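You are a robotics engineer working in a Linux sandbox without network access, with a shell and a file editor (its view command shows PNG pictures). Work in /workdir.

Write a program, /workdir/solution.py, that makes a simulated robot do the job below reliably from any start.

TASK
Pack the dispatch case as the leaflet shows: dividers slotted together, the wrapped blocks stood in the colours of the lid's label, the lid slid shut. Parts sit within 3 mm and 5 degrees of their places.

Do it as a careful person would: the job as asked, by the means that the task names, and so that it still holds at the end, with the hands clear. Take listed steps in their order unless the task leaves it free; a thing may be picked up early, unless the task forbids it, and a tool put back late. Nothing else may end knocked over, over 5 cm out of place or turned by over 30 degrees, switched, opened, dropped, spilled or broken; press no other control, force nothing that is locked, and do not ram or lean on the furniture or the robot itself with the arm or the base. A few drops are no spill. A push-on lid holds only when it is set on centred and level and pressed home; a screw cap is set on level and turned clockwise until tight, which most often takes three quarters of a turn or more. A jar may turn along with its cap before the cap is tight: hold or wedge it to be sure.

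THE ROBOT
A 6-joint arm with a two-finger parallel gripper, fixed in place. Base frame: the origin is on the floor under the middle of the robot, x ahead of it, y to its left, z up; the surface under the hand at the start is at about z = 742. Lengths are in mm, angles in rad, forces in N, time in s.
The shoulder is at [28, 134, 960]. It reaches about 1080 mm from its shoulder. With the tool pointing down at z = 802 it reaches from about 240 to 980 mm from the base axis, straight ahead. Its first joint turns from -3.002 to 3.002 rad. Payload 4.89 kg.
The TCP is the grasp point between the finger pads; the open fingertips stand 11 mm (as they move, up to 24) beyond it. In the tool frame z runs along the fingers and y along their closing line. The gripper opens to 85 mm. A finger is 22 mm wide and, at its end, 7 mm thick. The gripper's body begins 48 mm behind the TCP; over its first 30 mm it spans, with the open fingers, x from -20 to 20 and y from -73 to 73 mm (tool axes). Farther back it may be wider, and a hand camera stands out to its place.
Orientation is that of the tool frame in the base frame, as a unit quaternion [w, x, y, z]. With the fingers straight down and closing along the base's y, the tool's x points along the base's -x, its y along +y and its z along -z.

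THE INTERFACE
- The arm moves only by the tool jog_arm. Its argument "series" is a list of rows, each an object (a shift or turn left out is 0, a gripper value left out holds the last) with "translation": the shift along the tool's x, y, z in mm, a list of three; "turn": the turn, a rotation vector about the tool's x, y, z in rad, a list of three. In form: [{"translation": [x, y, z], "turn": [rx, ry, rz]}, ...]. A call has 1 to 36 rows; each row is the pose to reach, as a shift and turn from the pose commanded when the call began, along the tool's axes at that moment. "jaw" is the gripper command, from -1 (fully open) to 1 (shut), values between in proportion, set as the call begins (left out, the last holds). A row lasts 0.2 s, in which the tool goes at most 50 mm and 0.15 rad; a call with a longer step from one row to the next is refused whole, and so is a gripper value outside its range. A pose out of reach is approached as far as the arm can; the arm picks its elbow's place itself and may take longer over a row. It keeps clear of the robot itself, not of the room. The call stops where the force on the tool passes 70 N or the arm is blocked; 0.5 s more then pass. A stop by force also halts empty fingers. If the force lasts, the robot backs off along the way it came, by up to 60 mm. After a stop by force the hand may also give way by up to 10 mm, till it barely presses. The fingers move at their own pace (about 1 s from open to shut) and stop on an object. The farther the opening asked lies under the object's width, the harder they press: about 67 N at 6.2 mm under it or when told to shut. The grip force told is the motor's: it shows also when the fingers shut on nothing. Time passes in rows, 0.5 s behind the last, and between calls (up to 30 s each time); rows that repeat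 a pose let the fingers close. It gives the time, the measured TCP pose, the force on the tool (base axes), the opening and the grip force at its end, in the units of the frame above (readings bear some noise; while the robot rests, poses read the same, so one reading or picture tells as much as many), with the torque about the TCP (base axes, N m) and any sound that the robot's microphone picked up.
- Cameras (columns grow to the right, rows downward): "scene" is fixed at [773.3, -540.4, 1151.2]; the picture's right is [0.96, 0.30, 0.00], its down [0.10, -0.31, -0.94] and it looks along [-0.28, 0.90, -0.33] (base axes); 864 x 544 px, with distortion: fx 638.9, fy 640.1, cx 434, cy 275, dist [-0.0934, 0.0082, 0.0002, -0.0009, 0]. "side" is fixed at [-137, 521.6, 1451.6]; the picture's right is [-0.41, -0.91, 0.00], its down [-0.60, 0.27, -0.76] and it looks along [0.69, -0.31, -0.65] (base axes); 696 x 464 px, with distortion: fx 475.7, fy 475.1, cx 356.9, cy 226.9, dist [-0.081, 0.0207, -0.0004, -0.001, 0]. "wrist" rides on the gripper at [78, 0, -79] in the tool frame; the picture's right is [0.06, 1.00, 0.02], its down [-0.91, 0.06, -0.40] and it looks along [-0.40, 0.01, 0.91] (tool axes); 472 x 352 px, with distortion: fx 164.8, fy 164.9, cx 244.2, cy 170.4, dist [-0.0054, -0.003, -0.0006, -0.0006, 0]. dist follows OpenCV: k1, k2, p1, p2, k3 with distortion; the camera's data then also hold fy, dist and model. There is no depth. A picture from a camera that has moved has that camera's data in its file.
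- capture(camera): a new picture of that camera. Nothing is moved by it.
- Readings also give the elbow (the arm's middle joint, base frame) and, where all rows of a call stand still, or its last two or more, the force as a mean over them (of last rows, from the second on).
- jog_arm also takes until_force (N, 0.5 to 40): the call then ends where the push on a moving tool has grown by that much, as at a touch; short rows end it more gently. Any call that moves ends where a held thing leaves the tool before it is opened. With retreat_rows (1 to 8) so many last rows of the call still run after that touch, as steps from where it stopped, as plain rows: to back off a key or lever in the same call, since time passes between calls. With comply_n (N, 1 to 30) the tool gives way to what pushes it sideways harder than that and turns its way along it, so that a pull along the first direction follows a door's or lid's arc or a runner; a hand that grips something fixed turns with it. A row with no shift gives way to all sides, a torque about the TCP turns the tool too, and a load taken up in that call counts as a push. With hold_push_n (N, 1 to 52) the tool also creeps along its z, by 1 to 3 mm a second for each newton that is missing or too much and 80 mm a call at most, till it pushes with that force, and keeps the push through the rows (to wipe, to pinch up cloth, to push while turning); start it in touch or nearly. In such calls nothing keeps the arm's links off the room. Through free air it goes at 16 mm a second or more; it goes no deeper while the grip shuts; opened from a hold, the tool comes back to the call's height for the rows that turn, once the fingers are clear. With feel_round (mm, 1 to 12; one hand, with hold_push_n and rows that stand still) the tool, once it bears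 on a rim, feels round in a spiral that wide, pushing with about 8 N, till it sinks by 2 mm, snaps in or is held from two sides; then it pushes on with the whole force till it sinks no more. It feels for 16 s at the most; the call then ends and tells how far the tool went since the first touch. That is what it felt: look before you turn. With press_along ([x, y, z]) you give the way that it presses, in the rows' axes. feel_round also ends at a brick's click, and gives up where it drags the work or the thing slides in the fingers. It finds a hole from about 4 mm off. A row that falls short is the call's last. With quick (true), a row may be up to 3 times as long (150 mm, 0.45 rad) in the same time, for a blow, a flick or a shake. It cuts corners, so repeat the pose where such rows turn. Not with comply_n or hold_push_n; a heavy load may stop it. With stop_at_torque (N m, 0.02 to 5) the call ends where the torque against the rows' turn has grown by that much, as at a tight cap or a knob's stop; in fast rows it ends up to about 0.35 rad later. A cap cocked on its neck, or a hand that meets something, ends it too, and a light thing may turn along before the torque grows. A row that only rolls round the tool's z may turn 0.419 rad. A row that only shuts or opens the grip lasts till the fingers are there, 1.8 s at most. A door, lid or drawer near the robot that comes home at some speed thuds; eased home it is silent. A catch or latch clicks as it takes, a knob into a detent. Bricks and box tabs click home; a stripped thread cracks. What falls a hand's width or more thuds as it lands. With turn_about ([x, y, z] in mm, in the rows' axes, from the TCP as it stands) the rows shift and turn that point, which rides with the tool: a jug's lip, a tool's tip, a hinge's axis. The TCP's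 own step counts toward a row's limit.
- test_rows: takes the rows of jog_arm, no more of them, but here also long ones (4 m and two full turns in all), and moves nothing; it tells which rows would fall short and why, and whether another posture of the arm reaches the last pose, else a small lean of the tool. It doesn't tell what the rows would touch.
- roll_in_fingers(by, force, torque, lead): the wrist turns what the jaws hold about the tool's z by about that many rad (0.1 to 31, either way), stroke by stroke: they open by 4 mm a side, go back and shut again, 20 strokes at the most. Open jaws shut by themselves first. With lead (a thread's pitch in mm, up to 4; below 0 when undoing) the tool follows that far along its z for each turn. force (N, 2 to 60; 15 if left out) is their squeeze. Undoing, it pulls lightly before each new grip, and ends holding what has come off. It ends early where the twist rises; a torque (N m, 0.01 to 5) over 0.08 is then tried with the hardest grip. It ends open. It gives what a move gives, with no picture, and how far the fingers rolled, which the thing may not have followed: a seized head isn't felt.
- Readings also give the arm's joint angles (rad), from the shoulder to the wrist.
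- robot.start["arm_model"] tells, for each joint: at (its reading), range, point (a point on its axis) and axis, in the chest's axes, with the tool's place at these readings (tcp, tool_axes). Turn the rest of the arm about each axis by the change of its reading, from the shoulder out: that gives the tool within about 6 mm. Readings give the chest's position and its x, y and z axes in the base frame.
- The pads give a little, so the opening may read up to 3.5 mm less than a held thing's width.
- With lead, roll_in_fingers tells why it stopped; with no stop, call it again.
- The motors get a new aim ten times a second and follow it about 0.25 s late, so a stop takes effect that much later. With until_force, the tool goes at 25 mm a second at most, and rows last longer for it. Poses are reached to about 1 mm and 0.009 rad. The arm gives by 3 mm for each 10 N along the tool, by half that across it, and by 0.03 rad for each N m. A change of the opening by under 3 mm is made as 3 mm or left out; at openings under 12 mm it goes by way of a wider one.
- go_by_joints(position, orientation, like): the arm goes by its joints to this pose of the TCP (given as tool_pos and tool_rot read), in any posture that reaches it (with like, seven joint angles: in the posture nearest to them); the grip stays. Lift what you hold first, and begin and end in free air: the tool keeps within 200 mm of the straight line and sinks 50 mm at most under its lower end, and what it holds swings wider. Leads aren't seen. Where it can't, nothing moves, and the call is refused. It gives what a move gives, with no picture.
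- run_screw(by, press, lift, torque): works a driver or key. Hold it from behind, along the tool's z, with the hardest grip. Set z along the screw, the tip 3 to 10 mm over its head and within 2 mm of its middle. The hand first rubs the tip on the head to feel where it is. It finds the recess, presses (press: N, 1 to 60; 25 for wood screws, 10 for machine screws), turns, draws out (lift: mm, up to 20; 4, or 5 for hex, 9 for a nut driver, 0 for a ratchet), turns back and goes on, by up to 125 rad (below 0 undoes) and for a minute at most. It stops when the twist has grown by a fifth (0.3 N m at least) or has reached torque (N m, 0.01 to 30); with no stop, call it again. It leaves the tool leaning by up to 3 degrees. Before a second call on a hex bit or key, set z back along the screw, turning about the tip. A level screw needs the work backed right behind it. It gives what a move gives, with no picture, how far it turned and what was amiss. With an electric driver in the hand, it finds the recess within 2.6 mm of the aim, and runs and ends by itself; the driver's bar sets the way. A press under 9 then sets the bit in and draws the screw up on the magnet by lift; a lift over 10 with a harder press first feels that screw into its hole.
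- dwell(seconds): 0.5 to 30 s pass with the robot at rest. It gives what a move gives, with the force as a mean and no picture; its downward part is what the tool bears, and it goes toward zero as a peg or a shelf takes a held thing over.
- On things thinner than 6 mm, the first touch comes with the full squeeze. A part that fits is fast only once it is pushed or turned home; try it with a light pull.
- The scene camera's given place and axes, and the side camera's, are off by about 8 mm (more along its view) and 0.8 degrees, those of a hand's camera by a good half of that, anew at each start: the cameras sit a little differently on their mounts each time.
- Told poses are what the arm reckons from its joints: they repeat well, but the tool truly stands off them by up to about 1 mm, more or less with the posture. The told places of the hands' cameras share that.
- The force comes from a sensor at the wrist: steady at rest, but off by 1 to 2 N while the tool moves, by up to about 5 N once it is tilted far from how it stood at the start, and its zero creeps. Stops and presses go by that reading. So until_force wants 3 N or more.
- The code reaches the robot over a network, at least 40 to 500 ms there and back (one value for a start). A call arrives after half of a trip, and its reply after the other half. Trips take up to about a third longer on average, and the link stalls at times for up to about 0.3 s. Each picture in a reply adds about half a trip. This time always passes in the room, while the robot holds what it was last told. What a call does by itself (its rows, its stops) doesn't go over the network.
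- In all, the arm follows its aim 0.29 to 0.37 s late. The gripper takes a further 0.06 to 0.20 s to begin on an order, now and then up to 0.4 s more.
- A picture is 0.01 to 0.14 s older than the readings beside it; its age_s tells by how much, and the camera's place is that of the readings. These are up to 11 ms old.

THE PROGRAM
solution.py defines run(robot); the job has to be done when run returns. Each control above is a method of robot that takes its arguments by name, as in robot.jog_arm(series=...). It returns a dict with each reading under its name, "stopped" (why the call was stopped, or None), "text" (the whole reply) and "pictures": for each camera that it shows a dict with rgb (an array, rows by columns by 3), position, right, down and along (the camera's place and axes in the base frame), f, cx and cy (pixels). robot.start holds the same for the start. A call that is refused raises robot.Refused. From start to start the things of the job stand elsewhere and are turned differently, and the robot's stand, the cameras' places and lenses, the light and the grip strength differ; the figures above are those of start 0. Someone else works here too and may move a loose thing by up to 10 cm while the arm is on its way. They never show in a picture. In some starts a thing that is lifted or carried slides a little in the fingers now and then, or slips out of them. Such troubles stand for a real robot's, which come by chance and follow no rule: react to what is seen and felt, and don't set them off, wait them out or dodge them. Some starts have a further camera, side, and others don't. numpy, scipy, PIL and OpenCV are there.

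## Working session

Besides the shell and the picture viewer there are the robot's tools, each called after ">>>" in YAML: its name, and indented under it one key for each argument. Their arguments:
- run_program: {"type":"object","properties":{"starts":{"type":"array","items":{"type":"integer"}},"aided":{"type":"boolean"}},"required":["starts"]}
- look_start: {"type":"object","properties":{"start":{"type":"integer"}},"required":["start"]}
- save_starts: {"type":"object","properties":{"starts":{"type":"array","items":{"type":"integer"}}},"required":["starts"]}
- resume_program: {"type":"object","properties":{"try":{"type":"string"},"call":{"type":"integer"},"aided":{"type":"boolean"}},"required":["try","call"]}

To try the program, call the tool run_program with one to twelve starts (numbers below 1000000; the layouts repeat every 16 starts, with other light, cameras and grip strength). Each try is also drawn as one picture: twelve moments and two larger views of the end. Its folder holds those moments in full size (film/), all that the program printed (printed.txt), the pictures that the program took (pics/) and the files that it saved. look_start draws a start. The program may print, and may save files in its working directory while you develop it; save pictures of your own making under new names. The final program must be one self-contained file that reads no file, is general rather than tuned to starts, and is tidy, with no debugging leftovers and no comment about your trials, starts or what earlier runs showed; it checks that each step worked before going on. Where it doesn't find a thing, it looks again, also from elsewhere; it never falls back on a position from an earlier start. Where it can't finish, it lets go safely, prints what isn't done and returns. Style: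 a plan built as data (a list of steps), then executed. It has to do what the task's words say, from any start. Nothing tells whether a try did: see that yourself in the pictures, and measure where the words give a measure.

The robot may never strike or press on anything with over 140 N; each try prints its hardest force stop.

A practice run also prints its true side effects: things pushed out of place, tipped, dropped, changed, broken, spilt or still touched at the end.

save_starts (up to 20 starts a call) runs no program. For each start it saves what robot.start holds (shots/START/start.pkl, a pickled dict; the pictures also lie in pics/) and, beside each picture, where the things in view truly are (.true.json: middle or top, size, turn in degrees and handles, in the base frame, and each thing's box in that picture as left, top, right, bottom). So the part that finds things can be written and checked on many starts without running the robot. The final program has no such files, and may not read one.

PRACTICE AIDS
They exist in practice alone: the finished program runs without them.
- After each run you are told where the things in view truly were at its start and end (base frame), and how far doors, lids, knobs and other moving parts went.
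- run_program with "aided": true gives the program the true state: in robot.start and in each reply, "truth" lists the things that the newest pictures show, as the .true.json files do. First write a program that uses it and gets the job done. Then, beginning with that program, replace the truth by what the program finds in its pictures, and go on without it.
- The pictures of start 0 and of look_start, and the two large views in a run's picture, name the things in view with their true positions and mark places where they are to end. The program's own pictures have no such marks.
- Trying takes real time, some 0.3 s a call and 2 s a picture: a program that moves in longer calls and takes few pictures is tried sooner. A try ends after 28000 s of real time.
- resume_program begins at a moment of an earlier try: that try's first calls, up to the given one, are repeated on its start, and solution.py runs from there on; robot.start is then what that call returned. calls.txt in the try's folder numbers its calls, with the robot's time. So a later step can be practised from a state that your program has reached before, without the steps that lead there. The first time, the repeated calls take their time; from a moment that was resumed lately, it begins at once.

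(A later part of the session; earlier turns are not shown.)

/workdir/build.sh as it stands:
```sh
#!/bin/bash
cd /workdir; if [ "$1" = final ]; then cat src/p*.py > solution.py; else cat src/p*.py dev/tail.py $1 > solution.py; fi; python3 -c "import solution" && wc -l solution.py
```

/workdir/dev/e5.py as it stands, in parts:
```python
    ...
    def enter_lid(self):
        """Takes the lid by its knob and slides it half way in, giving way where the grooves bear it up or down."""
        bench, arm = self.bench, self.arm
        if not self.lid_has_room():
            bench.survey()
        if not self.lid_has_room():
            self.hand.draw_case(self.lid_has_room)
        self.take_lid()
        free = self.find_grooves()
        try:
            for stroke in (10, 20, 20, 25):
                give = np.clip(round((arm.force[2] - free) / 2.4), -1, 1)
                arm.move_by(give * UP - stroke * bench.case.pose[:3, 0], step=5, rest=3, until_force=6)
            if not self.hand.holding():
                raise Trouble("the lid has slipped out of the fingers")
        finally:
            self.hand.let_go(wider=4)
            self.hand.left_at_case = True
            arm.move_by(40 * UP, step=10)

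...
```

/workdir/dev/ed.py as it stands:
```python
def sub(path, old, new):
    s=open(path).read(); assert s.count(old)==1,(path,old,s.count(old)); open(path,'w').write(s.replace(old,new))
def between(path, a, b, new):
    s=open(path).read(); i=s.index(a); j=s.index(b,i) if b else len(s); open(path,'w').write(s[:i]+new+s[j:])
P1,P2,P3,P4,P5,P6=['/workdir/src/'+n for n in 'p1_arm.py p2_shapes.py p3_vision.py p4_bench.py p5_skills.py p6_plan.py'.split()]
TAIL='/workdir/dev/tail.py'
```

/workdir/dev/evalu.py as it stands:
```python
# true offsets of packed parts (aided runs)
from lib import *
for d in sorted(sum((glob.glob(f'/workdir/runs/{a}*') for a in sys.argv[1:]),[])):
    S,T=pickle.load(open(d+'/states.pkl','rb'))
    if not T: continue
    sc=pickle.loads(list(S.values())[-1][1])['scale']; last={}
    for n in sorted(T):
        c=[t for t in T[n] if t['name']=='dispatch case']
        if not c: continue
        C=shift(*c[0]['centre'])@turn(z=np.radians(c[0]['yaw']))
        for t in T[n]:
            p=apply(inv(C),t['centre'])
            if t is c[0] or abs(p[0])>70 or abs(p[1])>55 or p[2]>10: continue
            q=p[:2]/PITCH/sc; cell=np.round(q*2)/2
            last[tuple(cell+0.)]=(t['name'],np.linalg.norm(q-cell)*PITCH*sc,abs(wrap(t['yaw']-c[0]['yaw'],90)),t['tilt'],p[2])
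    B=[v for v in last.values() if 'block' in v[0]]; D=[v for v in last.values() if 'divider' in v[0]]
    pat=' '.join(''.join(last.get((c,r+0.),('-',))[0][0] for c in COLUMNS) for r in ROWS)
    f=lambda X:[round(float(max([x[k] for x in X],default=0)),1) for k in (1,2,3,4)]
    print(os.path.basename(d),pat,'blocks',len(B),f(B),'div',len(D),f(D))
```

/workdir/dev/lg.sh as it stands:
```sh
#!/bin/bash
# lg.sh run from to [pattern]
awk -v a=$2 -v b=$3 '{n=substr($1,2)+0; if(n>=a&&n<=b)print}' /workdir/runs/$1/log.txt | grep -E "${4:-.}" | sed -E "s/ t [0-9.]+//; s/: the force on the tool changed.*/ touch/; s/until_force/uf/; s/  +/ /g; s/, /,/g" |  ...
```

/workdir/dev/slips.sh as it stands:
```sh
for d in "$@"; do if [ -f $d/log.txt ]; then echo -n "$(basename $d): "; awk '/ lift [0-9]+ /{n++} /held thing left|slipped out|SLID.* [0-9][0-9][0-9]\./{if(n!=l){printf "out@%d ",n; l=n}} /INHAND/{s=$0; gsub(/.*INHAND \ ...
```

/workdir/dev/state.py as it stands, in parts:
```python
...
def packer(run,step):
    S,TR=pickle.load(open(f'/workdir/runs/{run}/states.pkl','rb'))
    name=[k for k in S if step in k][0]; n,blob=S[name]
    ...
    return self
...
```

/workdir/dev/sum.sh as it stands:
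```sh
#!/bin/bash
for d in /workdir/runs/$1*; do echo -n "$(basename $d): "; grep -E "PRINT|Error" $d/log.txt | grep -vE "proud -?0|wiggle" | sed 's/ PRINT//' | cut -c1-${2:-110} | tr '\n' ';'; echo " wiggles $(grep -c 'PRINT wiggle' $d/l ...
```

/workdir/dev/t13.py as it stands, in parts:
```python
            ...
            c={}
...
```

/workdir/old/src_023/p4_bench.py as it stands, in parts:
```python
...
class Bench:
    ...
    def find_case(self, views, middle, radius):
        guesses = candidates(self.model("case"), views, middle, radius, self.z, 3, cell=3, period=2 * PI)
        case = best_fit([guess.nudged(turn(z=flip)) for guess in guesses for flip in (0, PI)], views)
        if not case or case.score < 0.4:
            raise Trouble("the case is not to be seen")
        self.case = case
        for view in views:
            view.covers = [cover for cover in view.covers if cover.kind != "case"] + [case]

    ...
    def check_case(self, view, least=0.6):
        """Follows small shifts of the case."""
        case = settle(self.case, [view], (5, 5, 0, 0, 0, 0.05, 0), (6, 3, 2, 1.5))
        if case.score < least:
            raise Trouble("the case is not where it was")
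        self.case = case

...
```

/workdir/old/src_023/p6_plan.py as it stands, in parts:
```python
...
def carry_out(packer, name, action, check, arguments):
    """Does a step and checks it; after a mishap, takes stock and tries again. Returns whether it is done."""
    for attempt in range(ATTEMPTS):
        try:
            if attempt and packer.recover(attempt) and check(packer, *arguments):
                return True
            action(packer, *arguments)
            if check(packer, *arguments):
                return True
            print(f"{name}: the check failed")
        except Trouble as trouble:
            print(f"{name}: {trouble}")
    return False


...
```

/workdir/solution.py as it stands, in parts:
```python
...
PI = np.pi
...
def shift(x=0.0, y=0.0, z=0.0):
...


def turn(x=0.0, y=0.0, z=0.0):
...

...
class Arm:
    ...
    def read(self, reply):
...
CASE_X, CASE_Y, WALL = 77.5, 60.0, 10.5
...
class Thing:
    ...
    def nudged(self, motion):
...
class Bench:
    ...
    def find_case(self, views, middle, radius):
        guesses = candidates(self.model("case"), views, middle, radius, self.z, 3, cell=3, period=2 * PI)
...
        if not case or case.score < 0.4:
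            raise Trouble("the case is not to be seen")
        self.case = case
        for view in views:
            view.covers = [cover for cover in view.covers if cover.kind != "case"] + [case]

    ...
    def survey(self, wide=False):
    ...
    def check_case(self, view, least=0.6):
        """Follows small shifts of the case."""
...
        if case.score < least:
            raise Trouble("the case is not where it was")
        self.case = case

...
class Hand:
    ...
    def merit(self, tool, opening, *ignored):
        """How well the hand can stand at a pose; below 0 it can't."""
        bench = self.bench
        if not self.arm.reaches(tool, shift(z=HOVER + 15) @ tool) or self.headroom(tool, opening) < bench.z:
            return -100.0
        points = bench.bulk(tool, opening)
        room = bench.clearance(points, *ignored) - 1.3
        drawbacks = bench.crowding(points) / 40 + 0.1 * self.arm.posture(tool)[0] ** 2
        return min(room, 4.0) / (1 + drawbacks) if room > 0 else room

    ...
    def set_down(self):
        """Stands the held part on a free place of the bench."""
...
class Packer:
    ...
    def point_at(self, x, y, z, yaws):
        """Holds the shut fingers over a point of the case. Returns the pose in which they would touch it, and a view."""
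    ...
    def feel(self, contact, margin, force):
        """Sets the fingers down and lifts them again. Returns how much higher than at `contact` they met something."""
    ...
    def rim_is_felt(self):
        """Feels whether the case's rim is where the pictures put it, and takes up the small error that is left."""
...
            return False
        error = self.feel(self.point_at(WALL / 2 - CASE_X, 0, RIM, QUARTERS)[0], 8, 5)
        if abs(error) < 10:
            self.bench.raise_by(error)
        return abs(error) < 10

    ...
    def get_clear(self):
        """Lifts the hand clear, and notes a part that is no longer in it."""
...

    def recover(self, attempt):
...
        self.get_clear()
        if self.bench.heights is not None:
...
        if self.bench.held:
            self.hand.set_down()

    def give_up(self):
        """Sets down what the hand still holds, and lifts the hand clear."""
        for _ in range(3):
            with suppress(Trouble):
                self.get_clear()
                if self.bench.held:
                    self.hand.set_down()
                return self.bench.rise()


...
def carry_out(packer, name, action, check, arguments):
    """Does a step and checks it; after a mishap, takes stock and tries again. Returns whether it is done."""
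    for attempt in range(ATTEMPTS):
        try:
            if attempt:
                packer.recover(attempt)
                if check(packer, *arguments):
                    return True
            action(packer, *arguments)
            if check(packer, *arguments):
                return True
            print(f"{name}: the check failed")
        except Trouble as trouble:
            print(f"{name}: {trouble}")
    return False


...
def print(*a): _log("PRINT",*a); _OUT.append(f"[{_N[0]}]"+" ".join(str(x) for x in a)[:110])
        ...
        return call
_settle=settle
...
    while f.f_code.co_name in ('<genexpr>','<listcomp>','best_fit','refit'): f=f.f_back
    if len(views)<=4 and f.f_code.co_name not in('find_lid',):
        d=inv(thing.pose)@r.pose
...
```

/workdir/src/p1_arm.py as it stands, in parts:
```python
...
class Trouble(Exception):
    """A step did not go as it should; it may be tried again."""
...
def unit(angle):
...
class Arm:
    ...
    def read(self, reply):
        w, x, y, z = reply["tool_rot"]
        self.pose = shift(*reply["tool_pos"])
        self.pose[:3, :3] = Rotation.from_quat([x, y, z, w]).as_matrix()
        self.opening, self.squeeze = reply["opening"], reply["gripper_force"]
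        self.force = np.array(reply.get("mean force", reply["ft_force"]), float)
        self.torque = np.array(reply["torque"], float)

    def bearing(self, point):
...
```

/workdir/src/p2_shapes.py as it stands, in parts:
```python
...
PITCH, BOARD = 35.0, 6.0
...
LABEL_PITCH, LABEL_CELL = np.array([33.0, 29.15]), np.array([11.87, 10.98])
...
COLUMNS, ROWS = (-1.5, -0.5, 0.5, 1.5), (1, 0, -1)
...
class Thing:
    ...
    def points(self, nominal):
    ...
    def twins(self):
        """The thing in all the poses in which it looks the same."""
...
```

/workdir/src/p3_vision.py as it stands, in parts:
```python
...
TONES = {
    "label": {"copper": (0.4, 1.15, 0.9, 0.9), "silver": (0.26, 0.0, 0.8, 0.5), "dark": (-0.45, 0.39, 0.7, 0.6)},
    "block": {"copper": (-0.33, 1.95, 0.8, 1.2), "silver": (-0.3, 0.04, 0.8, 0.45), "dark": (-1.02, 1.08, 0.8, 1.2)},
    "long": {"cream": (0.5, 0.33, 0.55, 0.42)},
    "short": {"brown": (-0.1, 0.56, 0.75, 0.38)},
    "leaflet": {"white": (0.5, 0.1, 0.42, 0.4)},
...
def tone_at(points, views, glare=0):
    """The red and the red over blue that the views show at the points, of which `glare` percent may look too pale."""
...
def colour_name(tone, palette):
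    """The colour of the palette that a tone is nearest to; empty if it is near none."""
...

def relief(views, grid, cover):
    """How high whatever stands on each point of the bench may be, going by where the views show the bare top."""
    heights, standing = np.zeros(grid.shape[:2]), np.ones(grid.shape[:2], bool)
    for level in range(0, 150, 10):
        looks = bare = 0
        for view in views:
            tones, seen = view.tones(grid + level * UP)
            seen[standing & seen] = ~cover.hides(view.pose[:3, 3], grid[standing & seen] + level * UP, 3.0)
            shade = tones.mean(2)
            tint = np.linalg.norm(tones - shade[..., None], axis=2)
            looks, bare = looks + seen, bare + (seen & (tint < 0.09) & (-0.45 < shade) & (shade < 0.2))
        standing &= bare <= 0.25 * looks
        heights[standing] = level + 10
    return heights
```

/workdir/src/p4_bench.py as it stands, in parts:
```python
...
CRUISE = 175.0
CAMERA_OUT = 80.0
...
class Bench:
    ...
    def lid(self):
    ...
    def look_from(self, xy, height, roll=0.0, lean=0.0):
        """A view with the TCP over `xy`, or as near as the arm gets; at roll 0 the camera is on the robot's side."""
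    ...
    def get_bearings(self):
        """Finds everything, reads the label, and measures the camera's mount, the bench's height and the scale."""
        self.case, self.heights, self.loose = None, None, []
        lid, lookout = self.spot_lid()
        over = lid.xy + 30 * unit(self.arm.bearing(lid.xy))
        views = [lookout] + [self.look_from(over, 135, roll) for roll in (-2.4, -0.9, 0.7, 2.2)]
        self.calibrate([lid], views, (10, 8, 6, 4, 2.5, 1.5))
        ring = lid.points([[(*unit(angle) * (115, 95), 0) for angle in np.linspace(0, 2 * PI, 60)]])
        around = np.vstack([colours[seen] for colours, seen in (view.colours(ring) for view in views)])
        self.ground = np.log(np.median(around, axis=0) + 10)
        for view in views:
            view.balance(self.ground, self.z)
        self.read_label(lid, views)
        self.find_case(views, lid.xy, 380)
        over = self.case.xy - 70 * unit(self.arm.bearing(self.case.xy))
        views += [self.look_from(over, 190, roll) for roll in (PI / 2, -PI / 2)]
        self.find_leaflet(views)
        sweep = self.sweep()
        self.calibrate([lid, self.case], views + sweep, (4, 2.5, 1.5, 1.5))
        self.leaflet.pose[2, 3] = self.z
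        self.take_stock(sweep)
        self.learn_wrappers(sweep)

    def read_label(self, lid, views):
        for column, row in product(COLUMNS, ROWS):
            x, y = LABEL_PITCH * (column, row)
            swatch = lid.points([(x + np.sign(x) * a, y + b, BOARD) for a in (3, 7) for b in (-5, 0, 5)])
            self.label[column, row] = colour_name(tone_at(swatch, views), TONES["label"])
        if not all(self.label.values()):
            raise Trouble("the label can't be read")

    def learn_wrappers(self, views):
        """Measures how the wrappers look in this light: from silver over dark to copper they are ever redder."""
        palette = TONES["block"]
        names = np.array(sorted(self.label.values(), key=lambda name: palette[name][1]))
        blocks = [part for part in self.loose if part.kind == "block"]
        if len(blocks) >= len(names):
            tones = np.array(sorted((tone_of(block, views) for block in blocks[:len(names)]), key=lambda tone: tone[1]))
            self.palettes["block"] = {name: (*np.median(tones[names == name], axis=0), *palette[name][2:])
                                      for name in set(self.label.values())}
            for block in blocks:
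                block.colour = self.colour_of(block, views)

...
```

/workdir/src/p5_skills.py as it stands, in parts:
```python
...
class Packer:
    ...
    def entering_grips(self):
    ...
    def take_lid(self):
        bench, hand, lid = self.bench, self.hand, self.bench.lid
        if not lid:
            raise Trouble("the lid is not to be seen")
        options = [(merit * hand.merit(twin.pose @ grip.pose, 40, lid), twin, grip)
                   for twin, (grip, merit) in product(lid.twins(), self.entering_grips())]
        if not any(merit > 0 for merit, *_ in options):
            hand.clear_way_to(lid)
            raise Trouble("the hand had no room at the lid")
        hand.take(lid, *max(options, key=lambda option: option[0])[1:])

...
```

```bash
cd /workdir/dev; cat > e6.py <<'EOF'
from ed import *
between(P5,'    def recover(','    def give_up(','''    def recover(self, attempt):
        """Looks at everything afresh, and sets a held part down to be taken anew."""
        self.get_clear()
        if self.bench.heights is not None:
            self.bench.survey(wide=attempt % 2 == 0)
        if self.bench.held:
            self.hand.set_down()

''')
sub(P5,'''            self.hand.left_at_case = True
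''','')
sub(P5,'''        error = self.feel(self.point_at(WALL''','''        if self.bench.heights is None:
            return False
        error = self.feel(self.point_at(WALL''')
sub(P5,'''        bench = self.bench
        sure, self.seen_in_cell''','''        bench = self.bench
        if not self.hand.left_at_case:
            return False
        sure, self.seen_in_cell''')
sub(P6,'''            if attempt and packer.recover(attempt) and check(packer, *arguments):
                return True
''','''            if attempt:
                packer.recover(attempt)
                if check(packer, *arguments):
                    return True
''')
sub(P4,'''        case = best_fit([guess.nudged(turn(z=flip)) for guess in guesses for flip in (0, PI)], views)
''','''        guesses += [guess.nudged(turn(z=PI)) for guess in guesses]
        case = best_fit(filter(None, guesses + [self.case]), views)
''')
sub(P4,'''        case = settle(self.case, [view], (5, 5, 0, 0, 0, 0.05, 0), (6, 3, 2, 1.5))
''','''        guesses = [self.case.nudged(shift(x, y)) for x, y in ((0, 0), (7, 0), (-7, 0), (0, 7), (0, -7))]
        case = best_fit(guesses, [view], (5, 5, 0, 0, 0, 0.05, 0), (6, 3, 2, 1.5))
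''')
sub(TAIL,'''_settle=settle
def settle(thing,views,*a,**k):
    r=_settle(thing,views,*a,**k)
    f=_sys._getframe(1)
    while f.f_code.co_name in ('<genexpr>','<listcomp>','best_fit','refit'): f=f.f_back
''','''_settle=settle
def best_fit(guesses,views,*how):
    g=list(guesses); r=max((_settle(x,views,*how) for x in g),key=lambda t:t.score,default=None)
    return r and _note(g[0],r,views)
def settle(thing,views,*a,**k): return _note(thing,_settle(thing,views,*a,**k),views)
def _note(thing,r,views):
    f=_sys._getframe(2)
    while f.f_code.co_name in ('<genexpr>','<listcomp>','best_fit','refit'): f=f.f_back
''')
EOF
python3 e6.py; cd ..; ./build.sh; cat > dev/lint.py <<'EOF'
import ast,builtins,sys,symtable
src=open('/workdir/solution.py').read(); t=symtable.symtable(src,'s','exec'); G={s.get_name() for s in t.get_symbols() if s.is_assigned() or s.is_imported() or s.is_namespace()}
used=set()
def walk(t):
    for s in t.get_symbols():
        if s.is_referenced() and (s.is_global() or t.get_type()=='module'):
            used.add(s.get_name())
            if s.get_name() not in G and not hasattr(builtins,s.get_name()) and not s.is_assigned(): print('undefined',s.get_name(),t.get_name())
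    for c in t.get_children(): walk(c)
walk(t); print('unused',G-used-{'run'})
T=ast.parse(src); attrs={n.attr for n in ast.walk(T) if isinstance(n,ast.Attribute) and isinstance(n.ctx,ast.Load)}
defs={f.name for c in ast.walk(T) if isinstance(c,ast.ClassDef) for f in c.body if isinstance(f,ast.FunctionDef)}
sets={n.attr for n in ast.walk(T) if isinstance(n,ast.Attribute) and isinstance(n.ctx,ast.Store)}|{f.target.id for c in ast.walk(T) if isinstance(c,ast.ClassDef) for f in c.body if isinstance(f,ast.AnnAssign)}
print('unused methods',{d for d in (defs|sets)-attrs if not d.startswith('__')})
print('unknown',{ast.unparse(n) for n in ast.walk(T) if isinstance(n,ast.Attribute) and ast.unparse(n.value).split('.')[-1] in('self','bench','arm','hand','Packer','packer') and n.attr not in defs|sets})
for f in ast.walk(T):
    if isinstance(f,ast.FunctionDef):
        st={n.id for n in ast.walk(f) if isinstance(n,ast.Name) and isinstance(n.ctx,ast.Store)}-{n.id for n in ast.walk(f) if isinstance(n,ast.Name) and isinstance(n.ctx,ast.Load)}-{'_'}
        if st: print('unused local',f.name,st)
print('long lines',[i+1 for i,l in enumerate(src.split('# ======== dev')[0].split('\n')) if len(l)>125])
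EOF
python3 dev/lint.py
```

```text
1786 solution.py
unused {'fallen_divider_shape', 'divider_shape'}
unused methods {'torque'}
unknown {'p.bench.__dict__'}
unused local take_lid {'bench'}
long lines [797, 1608]
```

```bash
cd /workdir/dev; python3 - <<'EOF'
from ed import *
sub(P5,'bench, hand, lid = self.bench, self.hand, self.bench.lid','hand, lid = self.hand, self.bench.lid')
sub(P1,'''        self.torque = np.array(reply["torque"], float)
''','')
EOF
cd ..; ./build.sh
```

```text
1785 solution.py
```

>>> run_program:
  starts: [0,1,4,7,13,14]
  aided: true

```text
start 0: the program ran to its end; ended at 1108 s after 664 calls; force stops 0; side effects: none; picture: runs/025_start0/film.png
truly, at the start (base frame, mm): dispatch case middle [572.0, 422.0, 782.0], turned -37.0 degrees; long divider middle [365.0, 520.0, 762.0], turned -42.0 degrees; long divider middle [388.0, 545.0, 762.0], turned -42.0 degrees; short divider middle [309.0, 446.0, 758.0], turned -49.0 degrees; short divider middle [342.0, 495.0, 762.0], turned -42.0 degrees; short divider middle [410.0, 570.0, 762.0], turned -42.0 degrees; copper wrapped block middle [674.0, 86.0, 770.0], turned -166.0 degrees; silver wrapped block middle [723.0, 54.0, 770.0], turned -166.0 degrees; dark wrapped block middle [822.0, 149.0, 770.0], turned -7.0 degrees; silver wrapped block middle [691.0, 265.0, 770.0], turned 47.0 degrees; dark wrapped block middle [748.0, 178.0, 770.0], turned 139.0 degrees; copper wrapped block middle [537.0, 308.0, 770.0], turned 16.0 degrees; copper wrapped block middle [580.0, 81.0, 770.0], turned 61.0 degrees; dark wrapped block middle [671.0, 359.0, 770.0], turned -68.0 degrees; silver wrapped block middle [652.0, 26.0, 770.0], turned 34.0 degrees; dark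 wrapped block middle [735.0, 313.0, 770.0], turned 126.0 degrees
truly, at the end (base frame, mm): dispatch case middle [569.0, 423.0, 782.0], turned -37.0 degrees; long divider middle [559.0, 410.0, 766.0], turned -36.0 degrees; long divider middle [580.0, 437.0, 766.0], turned -37.0 degrees; short divider middle [569.0, 423.0, 766.0], turned -127.0 degrees; short divider middle [596.0, 404.0, 766.0], turned 53.0 degrees; short divider middle [542.0, 443.0, 766.0], turned 53.0 degrees; copper wrapped block middle [549.0, 481.0, 778.0], turned -127.0 degrees; silver wrapped block middle [629.0, 421.0, 778.0], turned -126.0 degrees; dark wrapped block middle [535.0, 406.0, 778.0], turned -37.0 degrees; silver wrapped block middle [575.0, 461.0, 778.0], turned 54.0 degrees; dark wrapped block middle [610.0, 394.0, 778.0], turned 143.0 degrees; copper wrapped block middle [582.0, 413.0, 778.0], turned 52.0 degrees; copper wrapped block middle [590.0, 366.0, 778.0], turned 53.0 degrees; dark wrapped block middle [603.0, 440.0, 778.0], turned -37.0 degrees; silver wrapped block middle [508.0, 427.0, 778.0], turned 53.0 degrees; dark wrapped block middle [528.0, 454.0, 778.0], turned 53.0 degrees
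[664]The case is packed and shut. cpu 57

start 1: the program ran to its end; ended at 1092 s after 651 calls; force stops 0; side effects: none; picture: runs/025_start1/film.png
truly, at the start (base frame, mm): dispatch case middle [163.0, 667.0, 788.0], turned -173.0 degrees; long divider middle [-17.0, 620.0, 769.0], turned 4.0 degrees; long divider middle [-19.0, 654.0, 769.0], turned 4.0 degrees; short divider middle [-11.0, 520.0, 769.0], turned 4.0 degrees; short divider middle [-13.0, 554.0, 769.0], turned 4.0 degrees; short divider middle [-15.0, 587.0, 769.0], turned 4.0 degrees; copper wrapped block middle [336.0, 582.0, 777.0], turned 85.0 degrees; silver wrapped block middle [357.0, 644.0, 777.0], turned 128.0 degrees; dark wrapped block middle [473.0, 654.0, 777.0], turned -111.0 degrees; silver wrapped block middle [372.0, 542.0, 777.0], turned 120.0 degrees; dark wrapped block middle [426.0, 467.0, 777.0], turned 127.0 degrees; copper wrapped block middle [313.0, 656.0, 777.0], turned -95.0 degrees; copper wrapped block middle [473.0, 442.0, 777.0], turned -63.0 degrees; dark wrapped block middle [401.0, 733.0, 777.0], turned -9.0 degrees; silver wrapped block middle [551.0, 692.0, 777.0], turned -89.0 degrees; dark wrapped block middle [565.0, 516.0, 777.0], turned 105.0 degrees
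truly, at the end (base frame, mm): dispatch case middle [164.0, 667.0, 788.0], turned -173.0 degrees; long divider middle [162.0, 684.0, 773.0], turned 7.0 degrees; long divider middle [166.0, 651.0, 773.0], turned 7.0 degrees; short divider middle [130.0, 663.0, 773.0], turned 97.0 degrees; short divider middle [164.0, 667.0, 773.0], turned 97.0 degrees; short divider middle [197.0, 671.0, 773.0], turned 97.0 degrees; copper wrapped block middle [179.0, 669.0, 785.0], turned 97.0 degrees; silver wrapped block middle [117.0, 627.0, 785.0], turned 97.0 degrees; dark wrapped block middle [213.0, 673.0, 785.0], turned -173.0 degrees; silver wrapped block middle [209.0, 706.0, 785.0], turned -172.0 degrees; dark wrapped block middle [176.0, 702.0, 785.0], turned -82.0 degrees; copper wrapped block middle [145.0, 664.0, 785.0], turned -83.0 degrees; copper wrapped block middle [109.0, 693.0, 785.0], turned -84.0 degrees; dark wrapped block middle [151.0, 631.0, 785.0], turned 7.0 degrees; silver wrapped block middle [184.0, 635.0, 785.0], turned -83.0 degrees; dark wrapped block middle [114.0, 660.0, 785.0], turned 96.0 degrees
[651]The case is packed and shut. cpu 61

start 4: the program ran to its end; ended at 1150 s after 731 calls; force stops 0; side effects: none; picture: runs/025_start4/film.png
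truly, at the start (base frame, mm): dispatch case middle [239.0, 636.0, 786.0], turned 176.0 degrees; long divider middle [31.0, 610.0, 766.0], turned 177.0 degrees; long divider middle [34.0, 680.0, 766.0], turned -3.0 degrees; short divider middle [28.0, 540.0, 766.0], turned -3.0 degrees; short divider middle [29.0, 575.0, 766.0], turned -3.0 degrees; short divider middle [33.0, 645.0, 766.0], turned 177.0 degrees; copper wrapped block middle [582.0, 522.0, 774.0], turned 69.0 degrees; silver wrapped block middle [488.0, 616.0, 774.0], turned -57.0 degrees; dark wrapped block middle [367.0, 693.0, 774.0], turned 150.0 degrees; silver wrapped block middle [334.0, 549.0, 774.0], turned 159.0 degrees; dark wrapped block middle [514.0, 665.0, 774.0], turned -107.0 degrees; copper wrapped block middle [473.0, 408.0, 774.0], turned 71.0 degrees; copper wrapped block middle [450.0, 697.0, 774.0], turned 75.0 degrees; dark wrapped block middle [503.0, 486.0, 774.0], turned 75.0 degrees; silver wrapped block middle [530.0, 733.0, 774.0], turned 89.0 degrees; dark wrapped block middle [604.0, 572.0, 774.0], turned -173.0 degrees
truly, at the end (base frame, mm): dispatch case middle [240.0, 636.0, 786.0], turned 176.0 degrees; long divider middle [241.0, 653.0, 769.0], turned 176.0 degrees; long divider middle [239.0, 618.0, 769.0], turned -4.0 degrees; short divider middle [205.0, 638.0, 769.0], turned 87.0 degrees; short divider middle [240.0, 636.0, 769.0], turned 87.0 degrees; short divider middle [275.0, 633.0, 769.0], turned -94.0 degrees; copper wrapped block middle [259.0, 634.0, 782.0], turned 86.0 degrees; silver wrapped block middle [185.0, 604.0, 782.0], turned -4.0 degrees; dark wrapped block middle [220.0, 602.0, 782.0], turned 176.0 degrees; silver wrapped block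 middle [224.0, 671.0, 782.0], turned -94.0 degrees; dark wrapped block middle [260.0, 668.0, 782.0], turned -94.0 degrees; copper wrapped block middle [190.0, 674.0, 782.0], turned 86.0 degrees; copper wrapped block middle [291.0, 598.0, 782.0], turned 86.0 degrees; dark wrapped block middle [293.0, 631.0, 782.0], turned -3.0 degrees; silver wrapped block middle [295.0, 667.0, 782.0], turned 86.0 degrees; dark wrapped block middle [188.0, 638.0, 782.0], turned 175.0 degrees
[731]The case is packed and shut. cpu 89

start 7: the program ran to its end; ended at 1342 s after 663 calls; force stops 0; side effects: none; picture: runs/025_start7/film.png
truly, at the start (base frame, mm): dispatch case middle [605.0, 406.0, 772.0], turned -66.0 degrees; long divider middle [395.0, 568.0, 753.0], turned -41.0 degrees; long divider middle [418.0, 594.0, 753.0], turned -41.0 degrees; short divider middle [328.0, 491.0, 753.0], turned -41.0 degrees; short divider middle [351.0, 517.0, 753.0], turned -41.0 degrees; short divider middle [373.0, 542.0, 753.0], turned -41.0 degrees; copper wrapped block middle [652.0, 150.0, 761.0], turned -62.0 degrees; silver wrapped block middle [571.0, 170.0, 761.0], turned -66.0 degrees; dark wrapped block middle [787.0, 198.0, 761.0], turned -45.0 degrees; silver wrapped block middle [614.0, 195.0, 761.0], turned -33.0 degrees; dark wrapped block middle [670.0, 263.0, 761.0], turned 139.0 degrees; copper wrapped block middle [700.0, 19.0, 761.0], turned 120.0 degrees; copper wrapped block middle [703.0, 191.0, 761.0], turned -35.0 degrees; dark wrapped block middle [762.0, 154.0, 761.0], turned -66.0 degrees; silver wrapped block middle [397.0, 391.0, 761.0], turned 106.0 degrees; dark wrapped block middle [923.0, 262.0, 761.0], turned 8.0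 degrees
truly, at the end (base frame, mm): dispatch case middle [604.0, 409.0, 772.0], turned -66.0 degrees; long divider middle [588.0, 401.0, 756.0], turned 114.0 degrees; long divider middle [619.0, 415.0, 756.0], turned 114.0 degrees; short divider middle [590.0, 439.0, 756.0], turned 24.0 degrees; short divider middle [603.0, 409.0, 756.0], turned 24.0 degrees; short divider middle [617.0, 377.0, 756.0], turned 24.0 degrees; copper wrapped block middle [611.0, 393.0, 769.0], turned 24.0 degrees; silver wrapped block middle [580.0, 379.0, 769.0], turned -66.0 degrees; dark wrapped block middle [625.0, 362.0, 769.0], turned -156.0 degrees; silver wrapped block middle [551.0, 442.0, 769.0], turned 24.0 degrees; dark wrapped block middle [565.0, 411.0, 769.0], turned 115.0 degrees; copper wrapped block middle [593.0, 348.0, 769.0], turned -156.0 degrees; copper wrapped block middle [614.0, 470.0, 769.0], turned 25.0 degrees; dark wrapped block middle [582.0, 455.0, 769.0], turned 24.0 degrees; silver wrapped block middle [628.0, 439.0, 769.0], turned 114.0 degrees; dark wrapped block middle [642.0, 408.0, 769.0], turned 24.0 degrees
[663]The case is packed and shut. cpu 58

start 13: the program ran to its end; ended at 1267 s after 758 calls; force stops 0; side effects: none; picture: runs/025_start13/film.png
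truly, at the start (base frame, mm): dispatch case middle [229.0, 773.0, 776.0], turned -1.0 degrees; long divider middle [0.0, 638.0, 756.0], turned 2.0 degrees; long divider middle [-1.0, 672.0, 756.0], turned 2.0 degrees; short divider middle [-2.0, 707.0, 756.0], turned 2.0 degrees; short divider middle [-4.0, 775.0, 756.0], turned 2.0 degrees; short divider middle [-3.0, 741.0, 756.0], turned 2.0 degrees; copper wrapped block middle [441.0, 746.0, 764.0], turned 128.0 degrees; silver wrapped block middle [419.0, 797.0, 764.0], turned 151.0 degrees; dark wrapped block middle [500.0, 584.0, 764.0], turned -64.0 degrees; silver wrapped block middle [376.0, 723.0, 764.0], turned 14.0 degrees; dark wrapped block middle [466.0, 667.0, 764.0], turned 35.0 degrees; copper wrapped block middle [429.0, 842.0, 764.0], turned 133.0 degrees; copper wrapped block middle [608.0, 606.0, 764.0], turned 89.0 degrees; dark wrapped block middle [519.0, 856.0, 764.0], turned 53.0 degrees; silver wrapped block middle [338.0, 616.0, 764.0], turned 77.0 degrees; dark wrapped block middle [523.0, 679.0, 764.0], turned -20.0 degrees
truly, at the end (base frame, mm): dispatch case middle [228.0, 773.0, 776.0], turned 0.0 degrees; long divider middle [228.0, 790.0, 760.0], turned 0.0 degrees; long divider middle [228.0, 756.0, 760.0], turned 0.0 degrees; short divider middle [263.0, 773.0, 760.0], turned 90.0 degrees; short divider middle [194.0, 773.0, 760.0], turned 90.0 degrees; short divider middle [228.0, 773.0, 760.0], turned 90.0 degrees; copper wrapped block middle [175.0, 806.0, 772.0], turned -180.0 degrees; silver wrapped block middle [176.0, 739.0, 772.0], turned 179.0 degrees; dark wrapped block middle [245.0, 808.0, 772.0], turned 0.0 degrees; silver wrapped block middle [245.0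, 739.0, 772.0], turned 91.0 degrees; dark wrapped block middle [176.0, 773.0, 772.0], turned 0.0 degrees; copper wrapped block middle [245.0, 773.0, 772.0], turned 179.0 degrees; copper wrapped block middle [210.0, 773.0, 772.0], turned -179.0 degrees; dark wrapped block middle [211.0, 739.0, 772.0], turned 90.0 degrees; silver wrapped block middle [210.0, 808.0, 772.0], turned 90.0 degrees; dark wrapped block middle [280.0, 773.0, 772.0], turned -89.0 degrees
[758]The case is packed and shut. cpu 65

start 14: the program ran to its end; ended at 1203 s after 658 calls; force stops 0; side effects: none; picture: runs/025_start14/film.png
truly, at the start (base frame, mm): dispatch case middle [615.0, 318.0, 791.0], turned 103.0 degrees; long divider middle [366.0, 441.0, 771.0], turned 131.0 degrees; long divider middle [473.0, 535.0, 771.0], turned -49.0 degrees; short divider middle [420.0, 488.0, 771.0], turned 131.0 degrees; short divider middle [393.0, 464.0, 771.0], turned -49.0 degrees; short divider middle [447.0, 511.0, 771.0], turned -49.0 degrees; copper wrapped block middle [652.0, 103.0, 780.0], turned 159.0 degrees; silver wrapped block middle [593.0, 72.0, 780.0], turned -102.0 degrees; dark wrapped block middle [665.0, -9.0, 780.0], turned -117.0 degrees; silver wrapped block middle [607.0, -23.0, 780.0], turned -10.0 degrees; dark wrapped block middle [764.0, 295.0, 780.0], turned -152.0 degrees; copper wrapped block middle [671.0, 184.0, 780.0], turned -73.0 degrees; copper wrapped block middle [875.0, 308.0, 780.0], turned -122.0 degrees; dark wrapped block middle [813.0, 26.0, 780.0], turned 114.0 degrees; silver wrapped block middle [755.0, 13.0, 780.0], turned 179.0 degrees; dark wrapped block middle [694.0, 68.0, 780.0], turned -174.0 degrees
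truly, at the end (base frame, mm): dispatch case middle [616.0, 316.0, 791.0], turned 104.0 degrees; long divider middle [634.0, 320.0, 775.0], turned -76.0 degrees; long divider middle [599.0, 311.0, 775.0], turned 105.0 degrees; short divider middle [617.0, 316.0, 775.0], turned -166.0 degrees; short divider middle [626.0, 282.0, 775.0], turned 14.0 degrees; short divider middle [608.0, 351.0, 775.0], turned 14.0 degrees; copper wrapped block middle [612.0, 333.0, 788.0], turned -166.0 degrees; silver wrapped block middle [664.0, 273.0, 788.0], turned -76.0 degrees; dark wrapped block middle [655.0, 308.0, 788.0], turned 14.0 degrees; silver wrapped block middle [647.0, 342.0, 788.0], turned 104.0 degrees; dark wrapped block middle [578.0, 324.0, 788.0], turned -166.0 degrees; copper wrapped block middle [621.0, 299.0, 788.0], turned -76.0 degrees; copper wrapped block middle [638.0, 377.0, 788.0], turned -76.0 degrees; dark wrapped block middle [603.0, 367.0, 788.0], turned -76.0 degrees; silver wrapped block middle [587.0, 290.0, 788.0], turned -166.0 degrees; dark wrapped block middle [631.0, 264.0, 788.0], turned 104.0 degrees
[658]The case is packed and shut. cpu 58
```

```bash
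cd /workdir; dev/sum.sh 025 200; dev/slips.sh runs/025*; cd dev; python3 evalu.py 025; python3 t13.py 025; cd ..; dev/lg.sh 025_start0 640 670 "enter_lid|find_grooves|push_lid|error" 150
```

```text
025_start0: [655] lid [56.4 -1.  -0.3] 0.93 0.67;[657] lid [56.4 -1.  -0.3] 0.93 0.67;[664] lid [ 0.6 -0.4 -0.3] 0.97 0.69;[664] The case is packed and shut.; wiggles 1
025_start1: [642] lid [55.3 -0.4 -0.4] 0.93 0.72;[644] lid [55.3 -0.4 -0.3] 0.93 0.71;[651] lid [ 0.2 -0.9 -0.6] 0.95 0.85;[651] The case is packed and shut.; wiggles 1
025_start13: [749] lid [59.9  0.7 -0.6] 0.93 0.64;[751] lid [59.9  0.7 -0.6] 0.94 0.65;[758] lid [ 0.5  0.6 -0.6] 0.96 0.67;[758] The case is packed and shut.; wiggles 8
025_start14: [649] lid [65.5 -0.9 -0.2] 0.95 0.79;[651] lid [65.5 -0.9 -0.2] 0.95 0.79;[658] lid [ 0.5 -0.8 -0.6] 0.97 0.78;[658] The case is packed and shut.; wiggles 3
025_start4: [46] slot in long divider 1: the arm was stopped on its way;[722] lid [60.2  0.9 -0.3] 0.91 0.68;[724] lid [60.2  0.9 -0.4] 0.92 0.69;[731] lid [ 0.3  0.9 -0.5] 0.94 0.81;[731] The case is packed and shut.; wiggles 0
025_start7: [654] lid [57.4 -0.1 -0.6] 0.91 0.58;[656] lid [57.4 -0.2 -0.5] 0.91 0.57;[663] lid [ 0.2  0.1 -0.5] 0.92 0.69;[663] The case is packed and shut.; wiggles 8
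025_start0:  lifts 18	025_start1:  lifts 18	025_start13:  lifts 21
025_start14:  lifts 18	025_start4: out@1  lifts 19	025_start7:  lifts 18
025_start0 csds d-cd sd-c blocks 10 [1.8, 1.0, 0.0, -4.0] div 5 [1.4, 1.0, 0.0, -16.0]
025_start1 -sds dccd sd-c blocks 10 [2.5, 1.0, 0.0, -3.0] div 5 [0.7, 0.0, 0.0, -15.0]
025_start13 csd- dccd sds- blocks 10 [2.0, 1.0, 0.0, -4.0] div 5 [0.5, 0.0, 0.0, -16.0]
025_start14 -sd- dccd sdsc blocks 10 [2.0, 0.0, 0.0, -3.0] div 5 [1.5, 1.0, 0.0, -16.0]
025_start4 c-ds dc-d sdsc blocks 10 [1.7, 1.0, 0.0, -4.0] div 5 [0.6, 1.0, 0.0, -17.0]
025_start7 csd- d-cd sdsc blocks 10 [1.4, 1.0, 0.0, -3.0] div 5 [1.2, 0.0, 0.0, -16.0]
/025_start0 [32] short:3[0.71, 0.64] long:2[0.7, 0.7] block:12[0.45, 0.44] | sq [0.8  0.87 0.97]
/025_start1 [32] short:3[0.76, 0.73] long:2[0.73, 0.72] block:14[0.3, 0.3] | sq [2.27 2.3  2.3 ]
025_start13 [32] short:3[0.69, 0.69] long:2[0.71, 0.69] block:12[0.47, 0.4] | sq [0.9  0.9  0.97]
025_start14 [32] long:2[0.77, 0.72] short:3[0.7, 0.68] block:12[0.48, 0.45] | sq [0.63 0.7  0.8 ]
/025_start4 [32] long:2[0.76, 0.69] short:3[0.73, 0.71] block:12[0.45, 0.35] [65] long:2[0.76, 0.68] short:3[0.74, 0.72] block:13[0.38, 0.3] | sq [0.67 0.67 0.7 ]
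/025_start7 [32] short:3[0.71, 0.67] long:2[0.66, 0.65] block:12[0.37, 0.35] | sq [0.73 1.   1.13]
[642] error [ 0.39 1.13 29.68] [ 2.06 -1.09 -1.73]
[644] error [ 1.33 -0.95 -0.76] [ 1.1 -0.83 4.37]
[646] find_grooves 1573 11 {'uf': 4} [680.1,339.0,843.8] F [0.06,-0.79,-1.46] T [0.09,-0.01,-0.01] op 19.2 66.6 
[648] enter_lid 1594 5 {'uf': 6} [671.6,344.6,843.3] F [0.5,-0.48,-1.74] T [0.11,0.08,-0.01] op 19.2 67.0 
[649] enter_lid 1594 7 {'uf': 6} [655.7,356.1,843.8] F [0.05,-0.62,-2.03] T [0.15,0.0,-0.01] op 19.2 66.5 
[650] enter_lid 1594 7 {'uf': 6} [639.8,368.0,844.0] F [-0.4,-0.87,-1.37] T [0.11,-0.03,-0.02] op 19.2 67.2 
[651] enter_lid 1594 8 {'uf': 6} [619.1,383.1,843.7] F [0.18,-0.2,-1.32] T [0.07,0.04,0.0] op 19.2 66.8 
[653] enter_lid 1599 4 [619.2,383.0,883.6] F [0.6,-1.2,-1.6] T [0.16,0.08,-0.01] op 27.2 0.0 
[659] push_lid 1623 7 {'uf': 4} [619.6,384.2,845.9] F [-0.3,-0.1,-0.7] T [0.01,-0.02,-0.01] op 39.2 0.0 
[660] push_lid 1624 21 {'uf': 8} [565.3,425.0,846.2] F [1.5,-2.1,-1.2] T [0.09,-0.06,-0.01] op 39.7 0.9 
[661] push_lid 1625 1 [566.9,423.4,846.2] F [-0.1,-0.7,-0.9] T [0.1,-0.01,0.0] op 39.2 0.0 
[662] push_lid 1626 3 [567.5,423.3,876.9] F [-0.3,-0.3,-1.1] T [0.05,-0.06,-0.02] op 39.2 0.2 
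```

```bash
cd /workdir; cp -r src old/src_025; cd dev; cat > e7.py <<'EOF'
from ed import *
between(P4,'    def read_label(','    def learn_wrappers(','''    def right_way_round(self, lid):
        """Those of the lid's twins in which its label reads as it did at first."""
        view = self.look_from(lid.xy + CAMERA_OUT * unit(self.arm.bearing(lid.xy)), CRUISE)
        faults = {twin: sum(colour not in ("", self.label[cell]) for cell, colour in read_label(twin, [view]).items())
                  for twin in lid.twins()}
        return [twin for twin in faults if faults[twin] == min(faults.values())]

''')
sub(P4,'''        self.read_label(lid, views)
''','''        self.label = read_label(lid, views)
        if not all(self.label.values()):
            raise Trouble("the label can't be read")
''')
sub(P3,'def relief(','''def read_label(lid, views):
    """The colour that the lid's label shows for each cell."""
    label = {}
    for column, row in product(COLUMNS, ROWS):
        x, y = LABEL_PITCH * (column, row)
        swatch = lid.points([(x + np.sign(x) * a, y + b, BOARD) for a in (3, 7) for b in (-5, 0, 5)])
        label[column, row] = colour_name(tone_at(swatch, views), TONES["label"])
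    return label


def relief(''')
sub(P5,'product(lid.twins(), self.entering_grips())','product(self.bench.right_way_round(lid), self.entering_grips())')
EOF
python3 e7.py; cat > first6.py <<'EOF'

_plan3=plan
def plan(): return _plan3()[:6]
EOF
cd ..; ./build.sh dev/first6.py; python3 dev/lint.py; python3 - <<'EOF'
import glob,re,numpy as np
o=[]
for f in glob.glob('/workdir/runs/02[2-5]*/log.txt'):
    for l in open(f):
        if 'fit block_is_in' in l:
            d=[float(x) for x in re.search(r' d \[(.*?)\]',l).group(1).split()]; o.append(np.hypot(*d[:2]))
print(len(o),np.percentile(o,[50,90,97,99,100]))
EOF
```

```text
1799 solution.py
unused {'fallen_divider_shape', 'divider_shape'}
unused methods set()
unknown {'p.bench.__dict__'}
long lines [806, 1618]
187 [0.88073833 1.84720161 3.70675152 5.08285678 5.42241644]
```

>>> run_program:
  starts: [4,6,8,37]
  aided: true

```text
start 4: the program ran to its end; ended at 465 s after 209 calls; force stops 0; side effects: none; picture: runs/026_start4/film.png
truly, at the start (base frame, mm): dispatch case middle [239.0, 636.0, 786.0], turned 176.0 degrees; long divider middle [31.0, 610.0, 766.0], turned 177.0 degrees; long divider middle [34.0, 680.0, 766.0], turned -3.0 degrees; short divider middle [28.0, 540.0, 766.0], turned -3.0 degrees; short divider middle [29.0, 575.0, 766.0], turned -3.0 degrees; short divider middle [33.0, 645.0, 766.0], turned 177.0 degrees; copper wrapped block middle [582.0, 522.0, 774.0], turned 69.0 degrees; silver wrapped block middle [488.0, 616.0, 774.0], turned -57.0 degrees; dark wrapped block middle [367.0, 693.0, 774.0], turned 150.0 degrees; silver wrapped block middle [334.0, 549.0, 774.0], turned 159.0 degrees; dark wrapped block middle [514.0, 665.0, 774.0],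 turned -107.0 degrees; copper wrapped block middle [473.0, 408.0, 774.0], turned 71.0 degrees; copper wrapped block middle [450.0, 697.0, 774.0], turned 75.0 degrees; dark wrapped block middle [503.0, 486.0, 774.0], turned 75.0 degrees; silver wrapped block middle [530.0, 733.0, 774.0], turned 89.0 degrees; dark wrapped block middle [604.0, 572.0, 774.0], turned -173.0 degrees
truly, at the end (base frame, mm): dispatch case middle [239.0, 637.0, 786.0], turned 178.0 degrees; long divider middle [239.0, 655.0, 769.0], turned 178.0 degrees; long divider middle [238.0, 620.0, 769.0], turned -2.0 degrees; short divider middle [239.0, 638.0, 769.0], turned 88.0 degrees; short divider middle [203.0, 639.0, 769.0], turned 88.0 degrees; short divider middle [274.0, 636.0, 769.0], turned -92.0 degrees; copper wrapped block middle [582.0, 522.0, 774.0], turned 69.0 degrees; silver wrapped block middle [488.0, 616.0, 774.0], turned -57.0 degrees; dark wrapped block middle [367.0, 693.0, 774.0], turned 150.0 degrees; silver wrapped block middle [334.0, 549.0, 774.0], turned 159.0 degrees; dark wrapped block middle [514.0, 665.0, 774.0], turned -107.0 degrees; copper wrapped block middle [473.0, 408.0, 774.0], turned 71.0 degrees; copper wrapped block middle [450.0, 697.0, 774.0], turned 75.0 degrees; dark wrapped block middle [503.0, 486.0, 774.0], turned 75.0 degrees; silver wrapped block middle [530.0, 733.0, 774.0], turned 89.0 degrees; dark wrapped block middle [604.0, 572.0, 774.0], turned -173.0 degrees
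[209]The case is packed and shut. cpu 67

start 6: the program ran to its end; ended at 347 s after 153 calls; force stops 0; side effects: none; picture: runs/026_start6/film.png
truly, at the start (base frame, mm): dispatch case middle [277.0, 640.0, 787.0], turned 101.0 degrees; long divider middle [0.0, 510.0, 767.0], turned 1.0 degrees; long divider middle [-1.0, 578.0, 767.0], turned -179.0 degrees; short divider middle [-2.0, 612.0, 767.0], turned 1.0 degrees; short divider middle [-1.0, 544.0, 767.0], turned 1.0 degrees; short divider middle [-2.0, 646.0, 767.0], turned -179.0 degrees; copper wrapped block middle [501.0, 424.0, 775.0], turned 103.0 degrees; silver wrapped block middle [156.0, 555.0, 775.0], turned 23.0 degrees; dark wrapped block middle [576.0, 600.0, 775.0], turned 39.0 degrees; silver wrapped block middle [549.0, 723.0, 775.0], turned -103.0 degrees; dark wrapped block middle [425.0, 399.0, 775.0], turned -25.0 degrees; copper wrapped block middle [353.0, 526.0, 775.0], turned 116.0 degrees; copper wrapped block middle [437.0, 485.0, 775.0], turned 142.0 degrees; dark wrapped block middle [512.0, 490.0, 775.0], turned -128.0 degrees; silver wrapped block middle [84.0, 608.0, 775.0], turned 138.0 degrees; dark wrapped block middle [455.0, 573.0, 775.0], turned 159.0 degrees
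truly, at the end (base frame, mm): dispatch case middle [277.0, 640.0, 787.0], turned 101.0 degrees; long divider middle [260.0, 637.0, 771.0], turned 101.0 degrees; long divider middle [294.0, 644.0, 771.0], turned -79.0 degrees; short divider middle [276.0, 641.0, 771.0], turned 12.0 degrees; short divider middle [270.0, 674.0, 771.0], turned 11.0 degrees; short divider middle [284.0, 607.0, 771.0], turned -169.0 degrees; copper wrapped block middle [501.0, 424.0, 775.0], turned 103.0 degrees; silver wrapped block middle [156.0, 555.0, 775.0], turned 23.0 degrees; dark wrapped block middle [576.0, 600.0, 775.0], turned 39.0 degrees; silver wrapped block middle [549.0, 723.0, 775.0], turned -103.0 degrees; dark wrapped block middle [425.0, 399.0, 775.0], turned -25.0 degrees; copper wrapped block middle [353.0, 526.0, 775.0], turned 116.0 degrees; copper wrapped block middle [437.0, 485.0, 775.0], turned 142.0 degrees; dark wrapped block middle [512.0, 490.0, 775.0], turned -128.0 degrees; silver wrapped block middle [84.0, 608.0, 775.0], turned 138.0 degrees; dark wrapped block middle [455.0, 573.0, 775.0], turned 159.0 degrees
[153]The case is packed and shut. cpu 46

start 8: the program ran to its end; ended at 629 s after 237 calls; force stops 0; side effects: none; picture: runs/026_start8/film.png
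truly, at the start (base frame, mm): dispatch case middle [575.0, 199.0, 776.0], turned -79.0 degrees; long divider middle [577.0, 419.0, 756.0], turned -88.0 degrees; long divider middle [613.0, 420.0, 756.0], turned -88.0 degrees; short divider middle [469.0, 415.0, 756.0], turned -88.0 degrees; short divider middle [505.0, 416.0, 756.0], turned -88.0 degrees; short divider middle [541.0, 418.0, 756.0], turned -88.0 degrees; copper wrapped block middle [556.0, -70.0, 765.0], turned 5.0 degrees; silver wrapped block middle [602.0, 23.0, 765.0], turned -61.0 degrees; dark wrapped block middle [652.0, 53.0, 765.0], turned 88.0 degrees; silver wrapped block middle [505.0, -88.0, 765.0], turned -123.0 degrees; dark wrapped block middle [444.0, 1.0, 765.0], turned -84.0 degrees; copper wrapped block middle [461.0, 47.0, 765.0], turned -2.0 degrees; copper wrapped block middle [696.0, -78.0, 765.0], turned 142.0 degrees; dark wrapped block middle [533.0, 23.0, 765.0], turned -87.0 degrees; silver wrapped block middle [408.0, -60.0, 765.0], turned -39.0 degrees; dark wrapped block middle [392.0, -204.0, 765.0], turned -35.0 degrees
truly, at the end (base frame, mm): dispatch case middle [640.0, 245.0, 776.0], turned -81.0 degrees; long divider middle [622.0, 243.0, 760.0], turned -81.0 degrees; long divider middle [657.0, 248.0, 760.0], turned -81.0 degrees; short divider middle [644.0, 210.0, 760.0], turned -171.0 degrees; short divider middle [634.0, 281.0, 760.0], turned -172.0 degrees; short divider middle [639.0, 246.0, 760.0], turned -171.0 degrees; copper wrapped block middle [556.0, -70.0, 765.0], turned 5.0 degrees; silver wrapped block middle [602.0, 23.0, 765.0], turned -61.0 degrees; dark wrapped block middle [652.0, 53.0, 765.0], turned 88.0 degrees; silver wrapped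 block middle [505.0, -88.0, 765.0], turned -123.0 degrees; dark wrapped block middle [444.0, 1.0, 765.0], turned -84.0 degrees; copper wrapped block middle [461.0, 47.0, 765.0], turned -2.0 degrees; copper wrapped block middle [696.0, -78.0, 765.0], turned 142.0 degrees; dark wrapped block middle [533.0, 23.0, 765.0], turned -87.0 degrees; silver wrapped block middle [408.0, -60.0, 765.0], turned -39.0 degrees; dark wrapped block middle [392.0, -204.0, 765.0], turned -35.0 degrees
[237]The case is packed and shut. cpu 143

start 37: the program ran to its end; ended at 442 s after 178 calls; force stops 0; side effects: none; picture: runs/026_start37/film.png
truly, at the start (base frame, mm): dispatch case middle [316.0, 716.0, 783.0], turned 18.0 degrees; long divider middle [134.0, 733.0, 763.0], turned -3.0 degrees; long divider middle [136.0, 767.0, 763.0], turned -3.0 degrees; short divider middle [116.0, 611.0, 759.0], turned -2.0 degrees; short divider middle [131.0, 666.0, 763.0], turned -3.0 degrees; short divider middle [133.0, 699.0, 763.0], turned -3.0 degrees; copper wrapped block middle [638.0, 787.0, 771.0], turned -96.0 degrees; silver wrapped block middle [738.0, 660.0, 771.0], turned 72.0 degrees; dark wrapped block middle [723.0, 499.0, 771.0], turned -80.0 degrees; silver wrapped block middle [494.0, 670.0, 771.0], turned 143.0 degrees; dark wrapped block middle [588.0, 578.0, 771.0], turned -171.0 degrees; copper wrapped block middle [429.0, 762.0, 771.0], turned -94.0 degrees; copper wrapped block middle [577.0, 658.0, 771.0], turned -126.0 degrees; dark wrapped block middle [709.0, 730.0, 771.0], turned -10.0 degrees; silver wrapped block middle [688.0, 628.0, 771.0], turned 178.0 degrees; dark wrapped block middle [561.0, 742.0, 771.0], turned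 -61.0 degrees
truly, at the end (base frame, mm): dispatch case middle [315.0, 716.0, 783.0], turned 18.0 degrees; long divider middle [320.0, 700.0, 767.0], turned 18.0 degrees; long divider middle [309.0, 732.0, 767.0], turned 18.0 degrees; short divider middle [282.0, 706.0, 767.0], turned 108.0 degrees; short divider middle [315.0, 715.0, 767.0], turned 108.0 degrees; short divider middle [346.0, 726.0, 767.0], turned 108.0 degrees; copper wrapped block middle [638.0, 787.0, 771.0], turned -96.0 degrees; silver wrapped block middle [738.0, 660.0, 771.0], turned 72.0 degrees; dark wrapped block middle [723.0, 499.0, 771.0], turned -80.0 degrees; silver wrapped block middle [494.0, 670.0, 771.0], turned 143.0 degrees; dark wrapped block middle [588.0, 578.0, 771.0], turned -171.0 degrees; copper wrapped block middle [429.0, 762.0, 771.0], turned -94.0 degrees; copper wrapped block middle [577.0, 658.0, 771.0], turned -126.0 degrees; dark wrapped block middle [709.0, 730.0, 771.0], turned -10.0 degrees; silver wrapped block middle [688.0, 628.0, 771.0], turned 178.0 degrees; dark wrapped block middle [561.0, 742.0, 771.0], turned -61.0 degrees
[178]The case is packed and shut. cpu 78
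```

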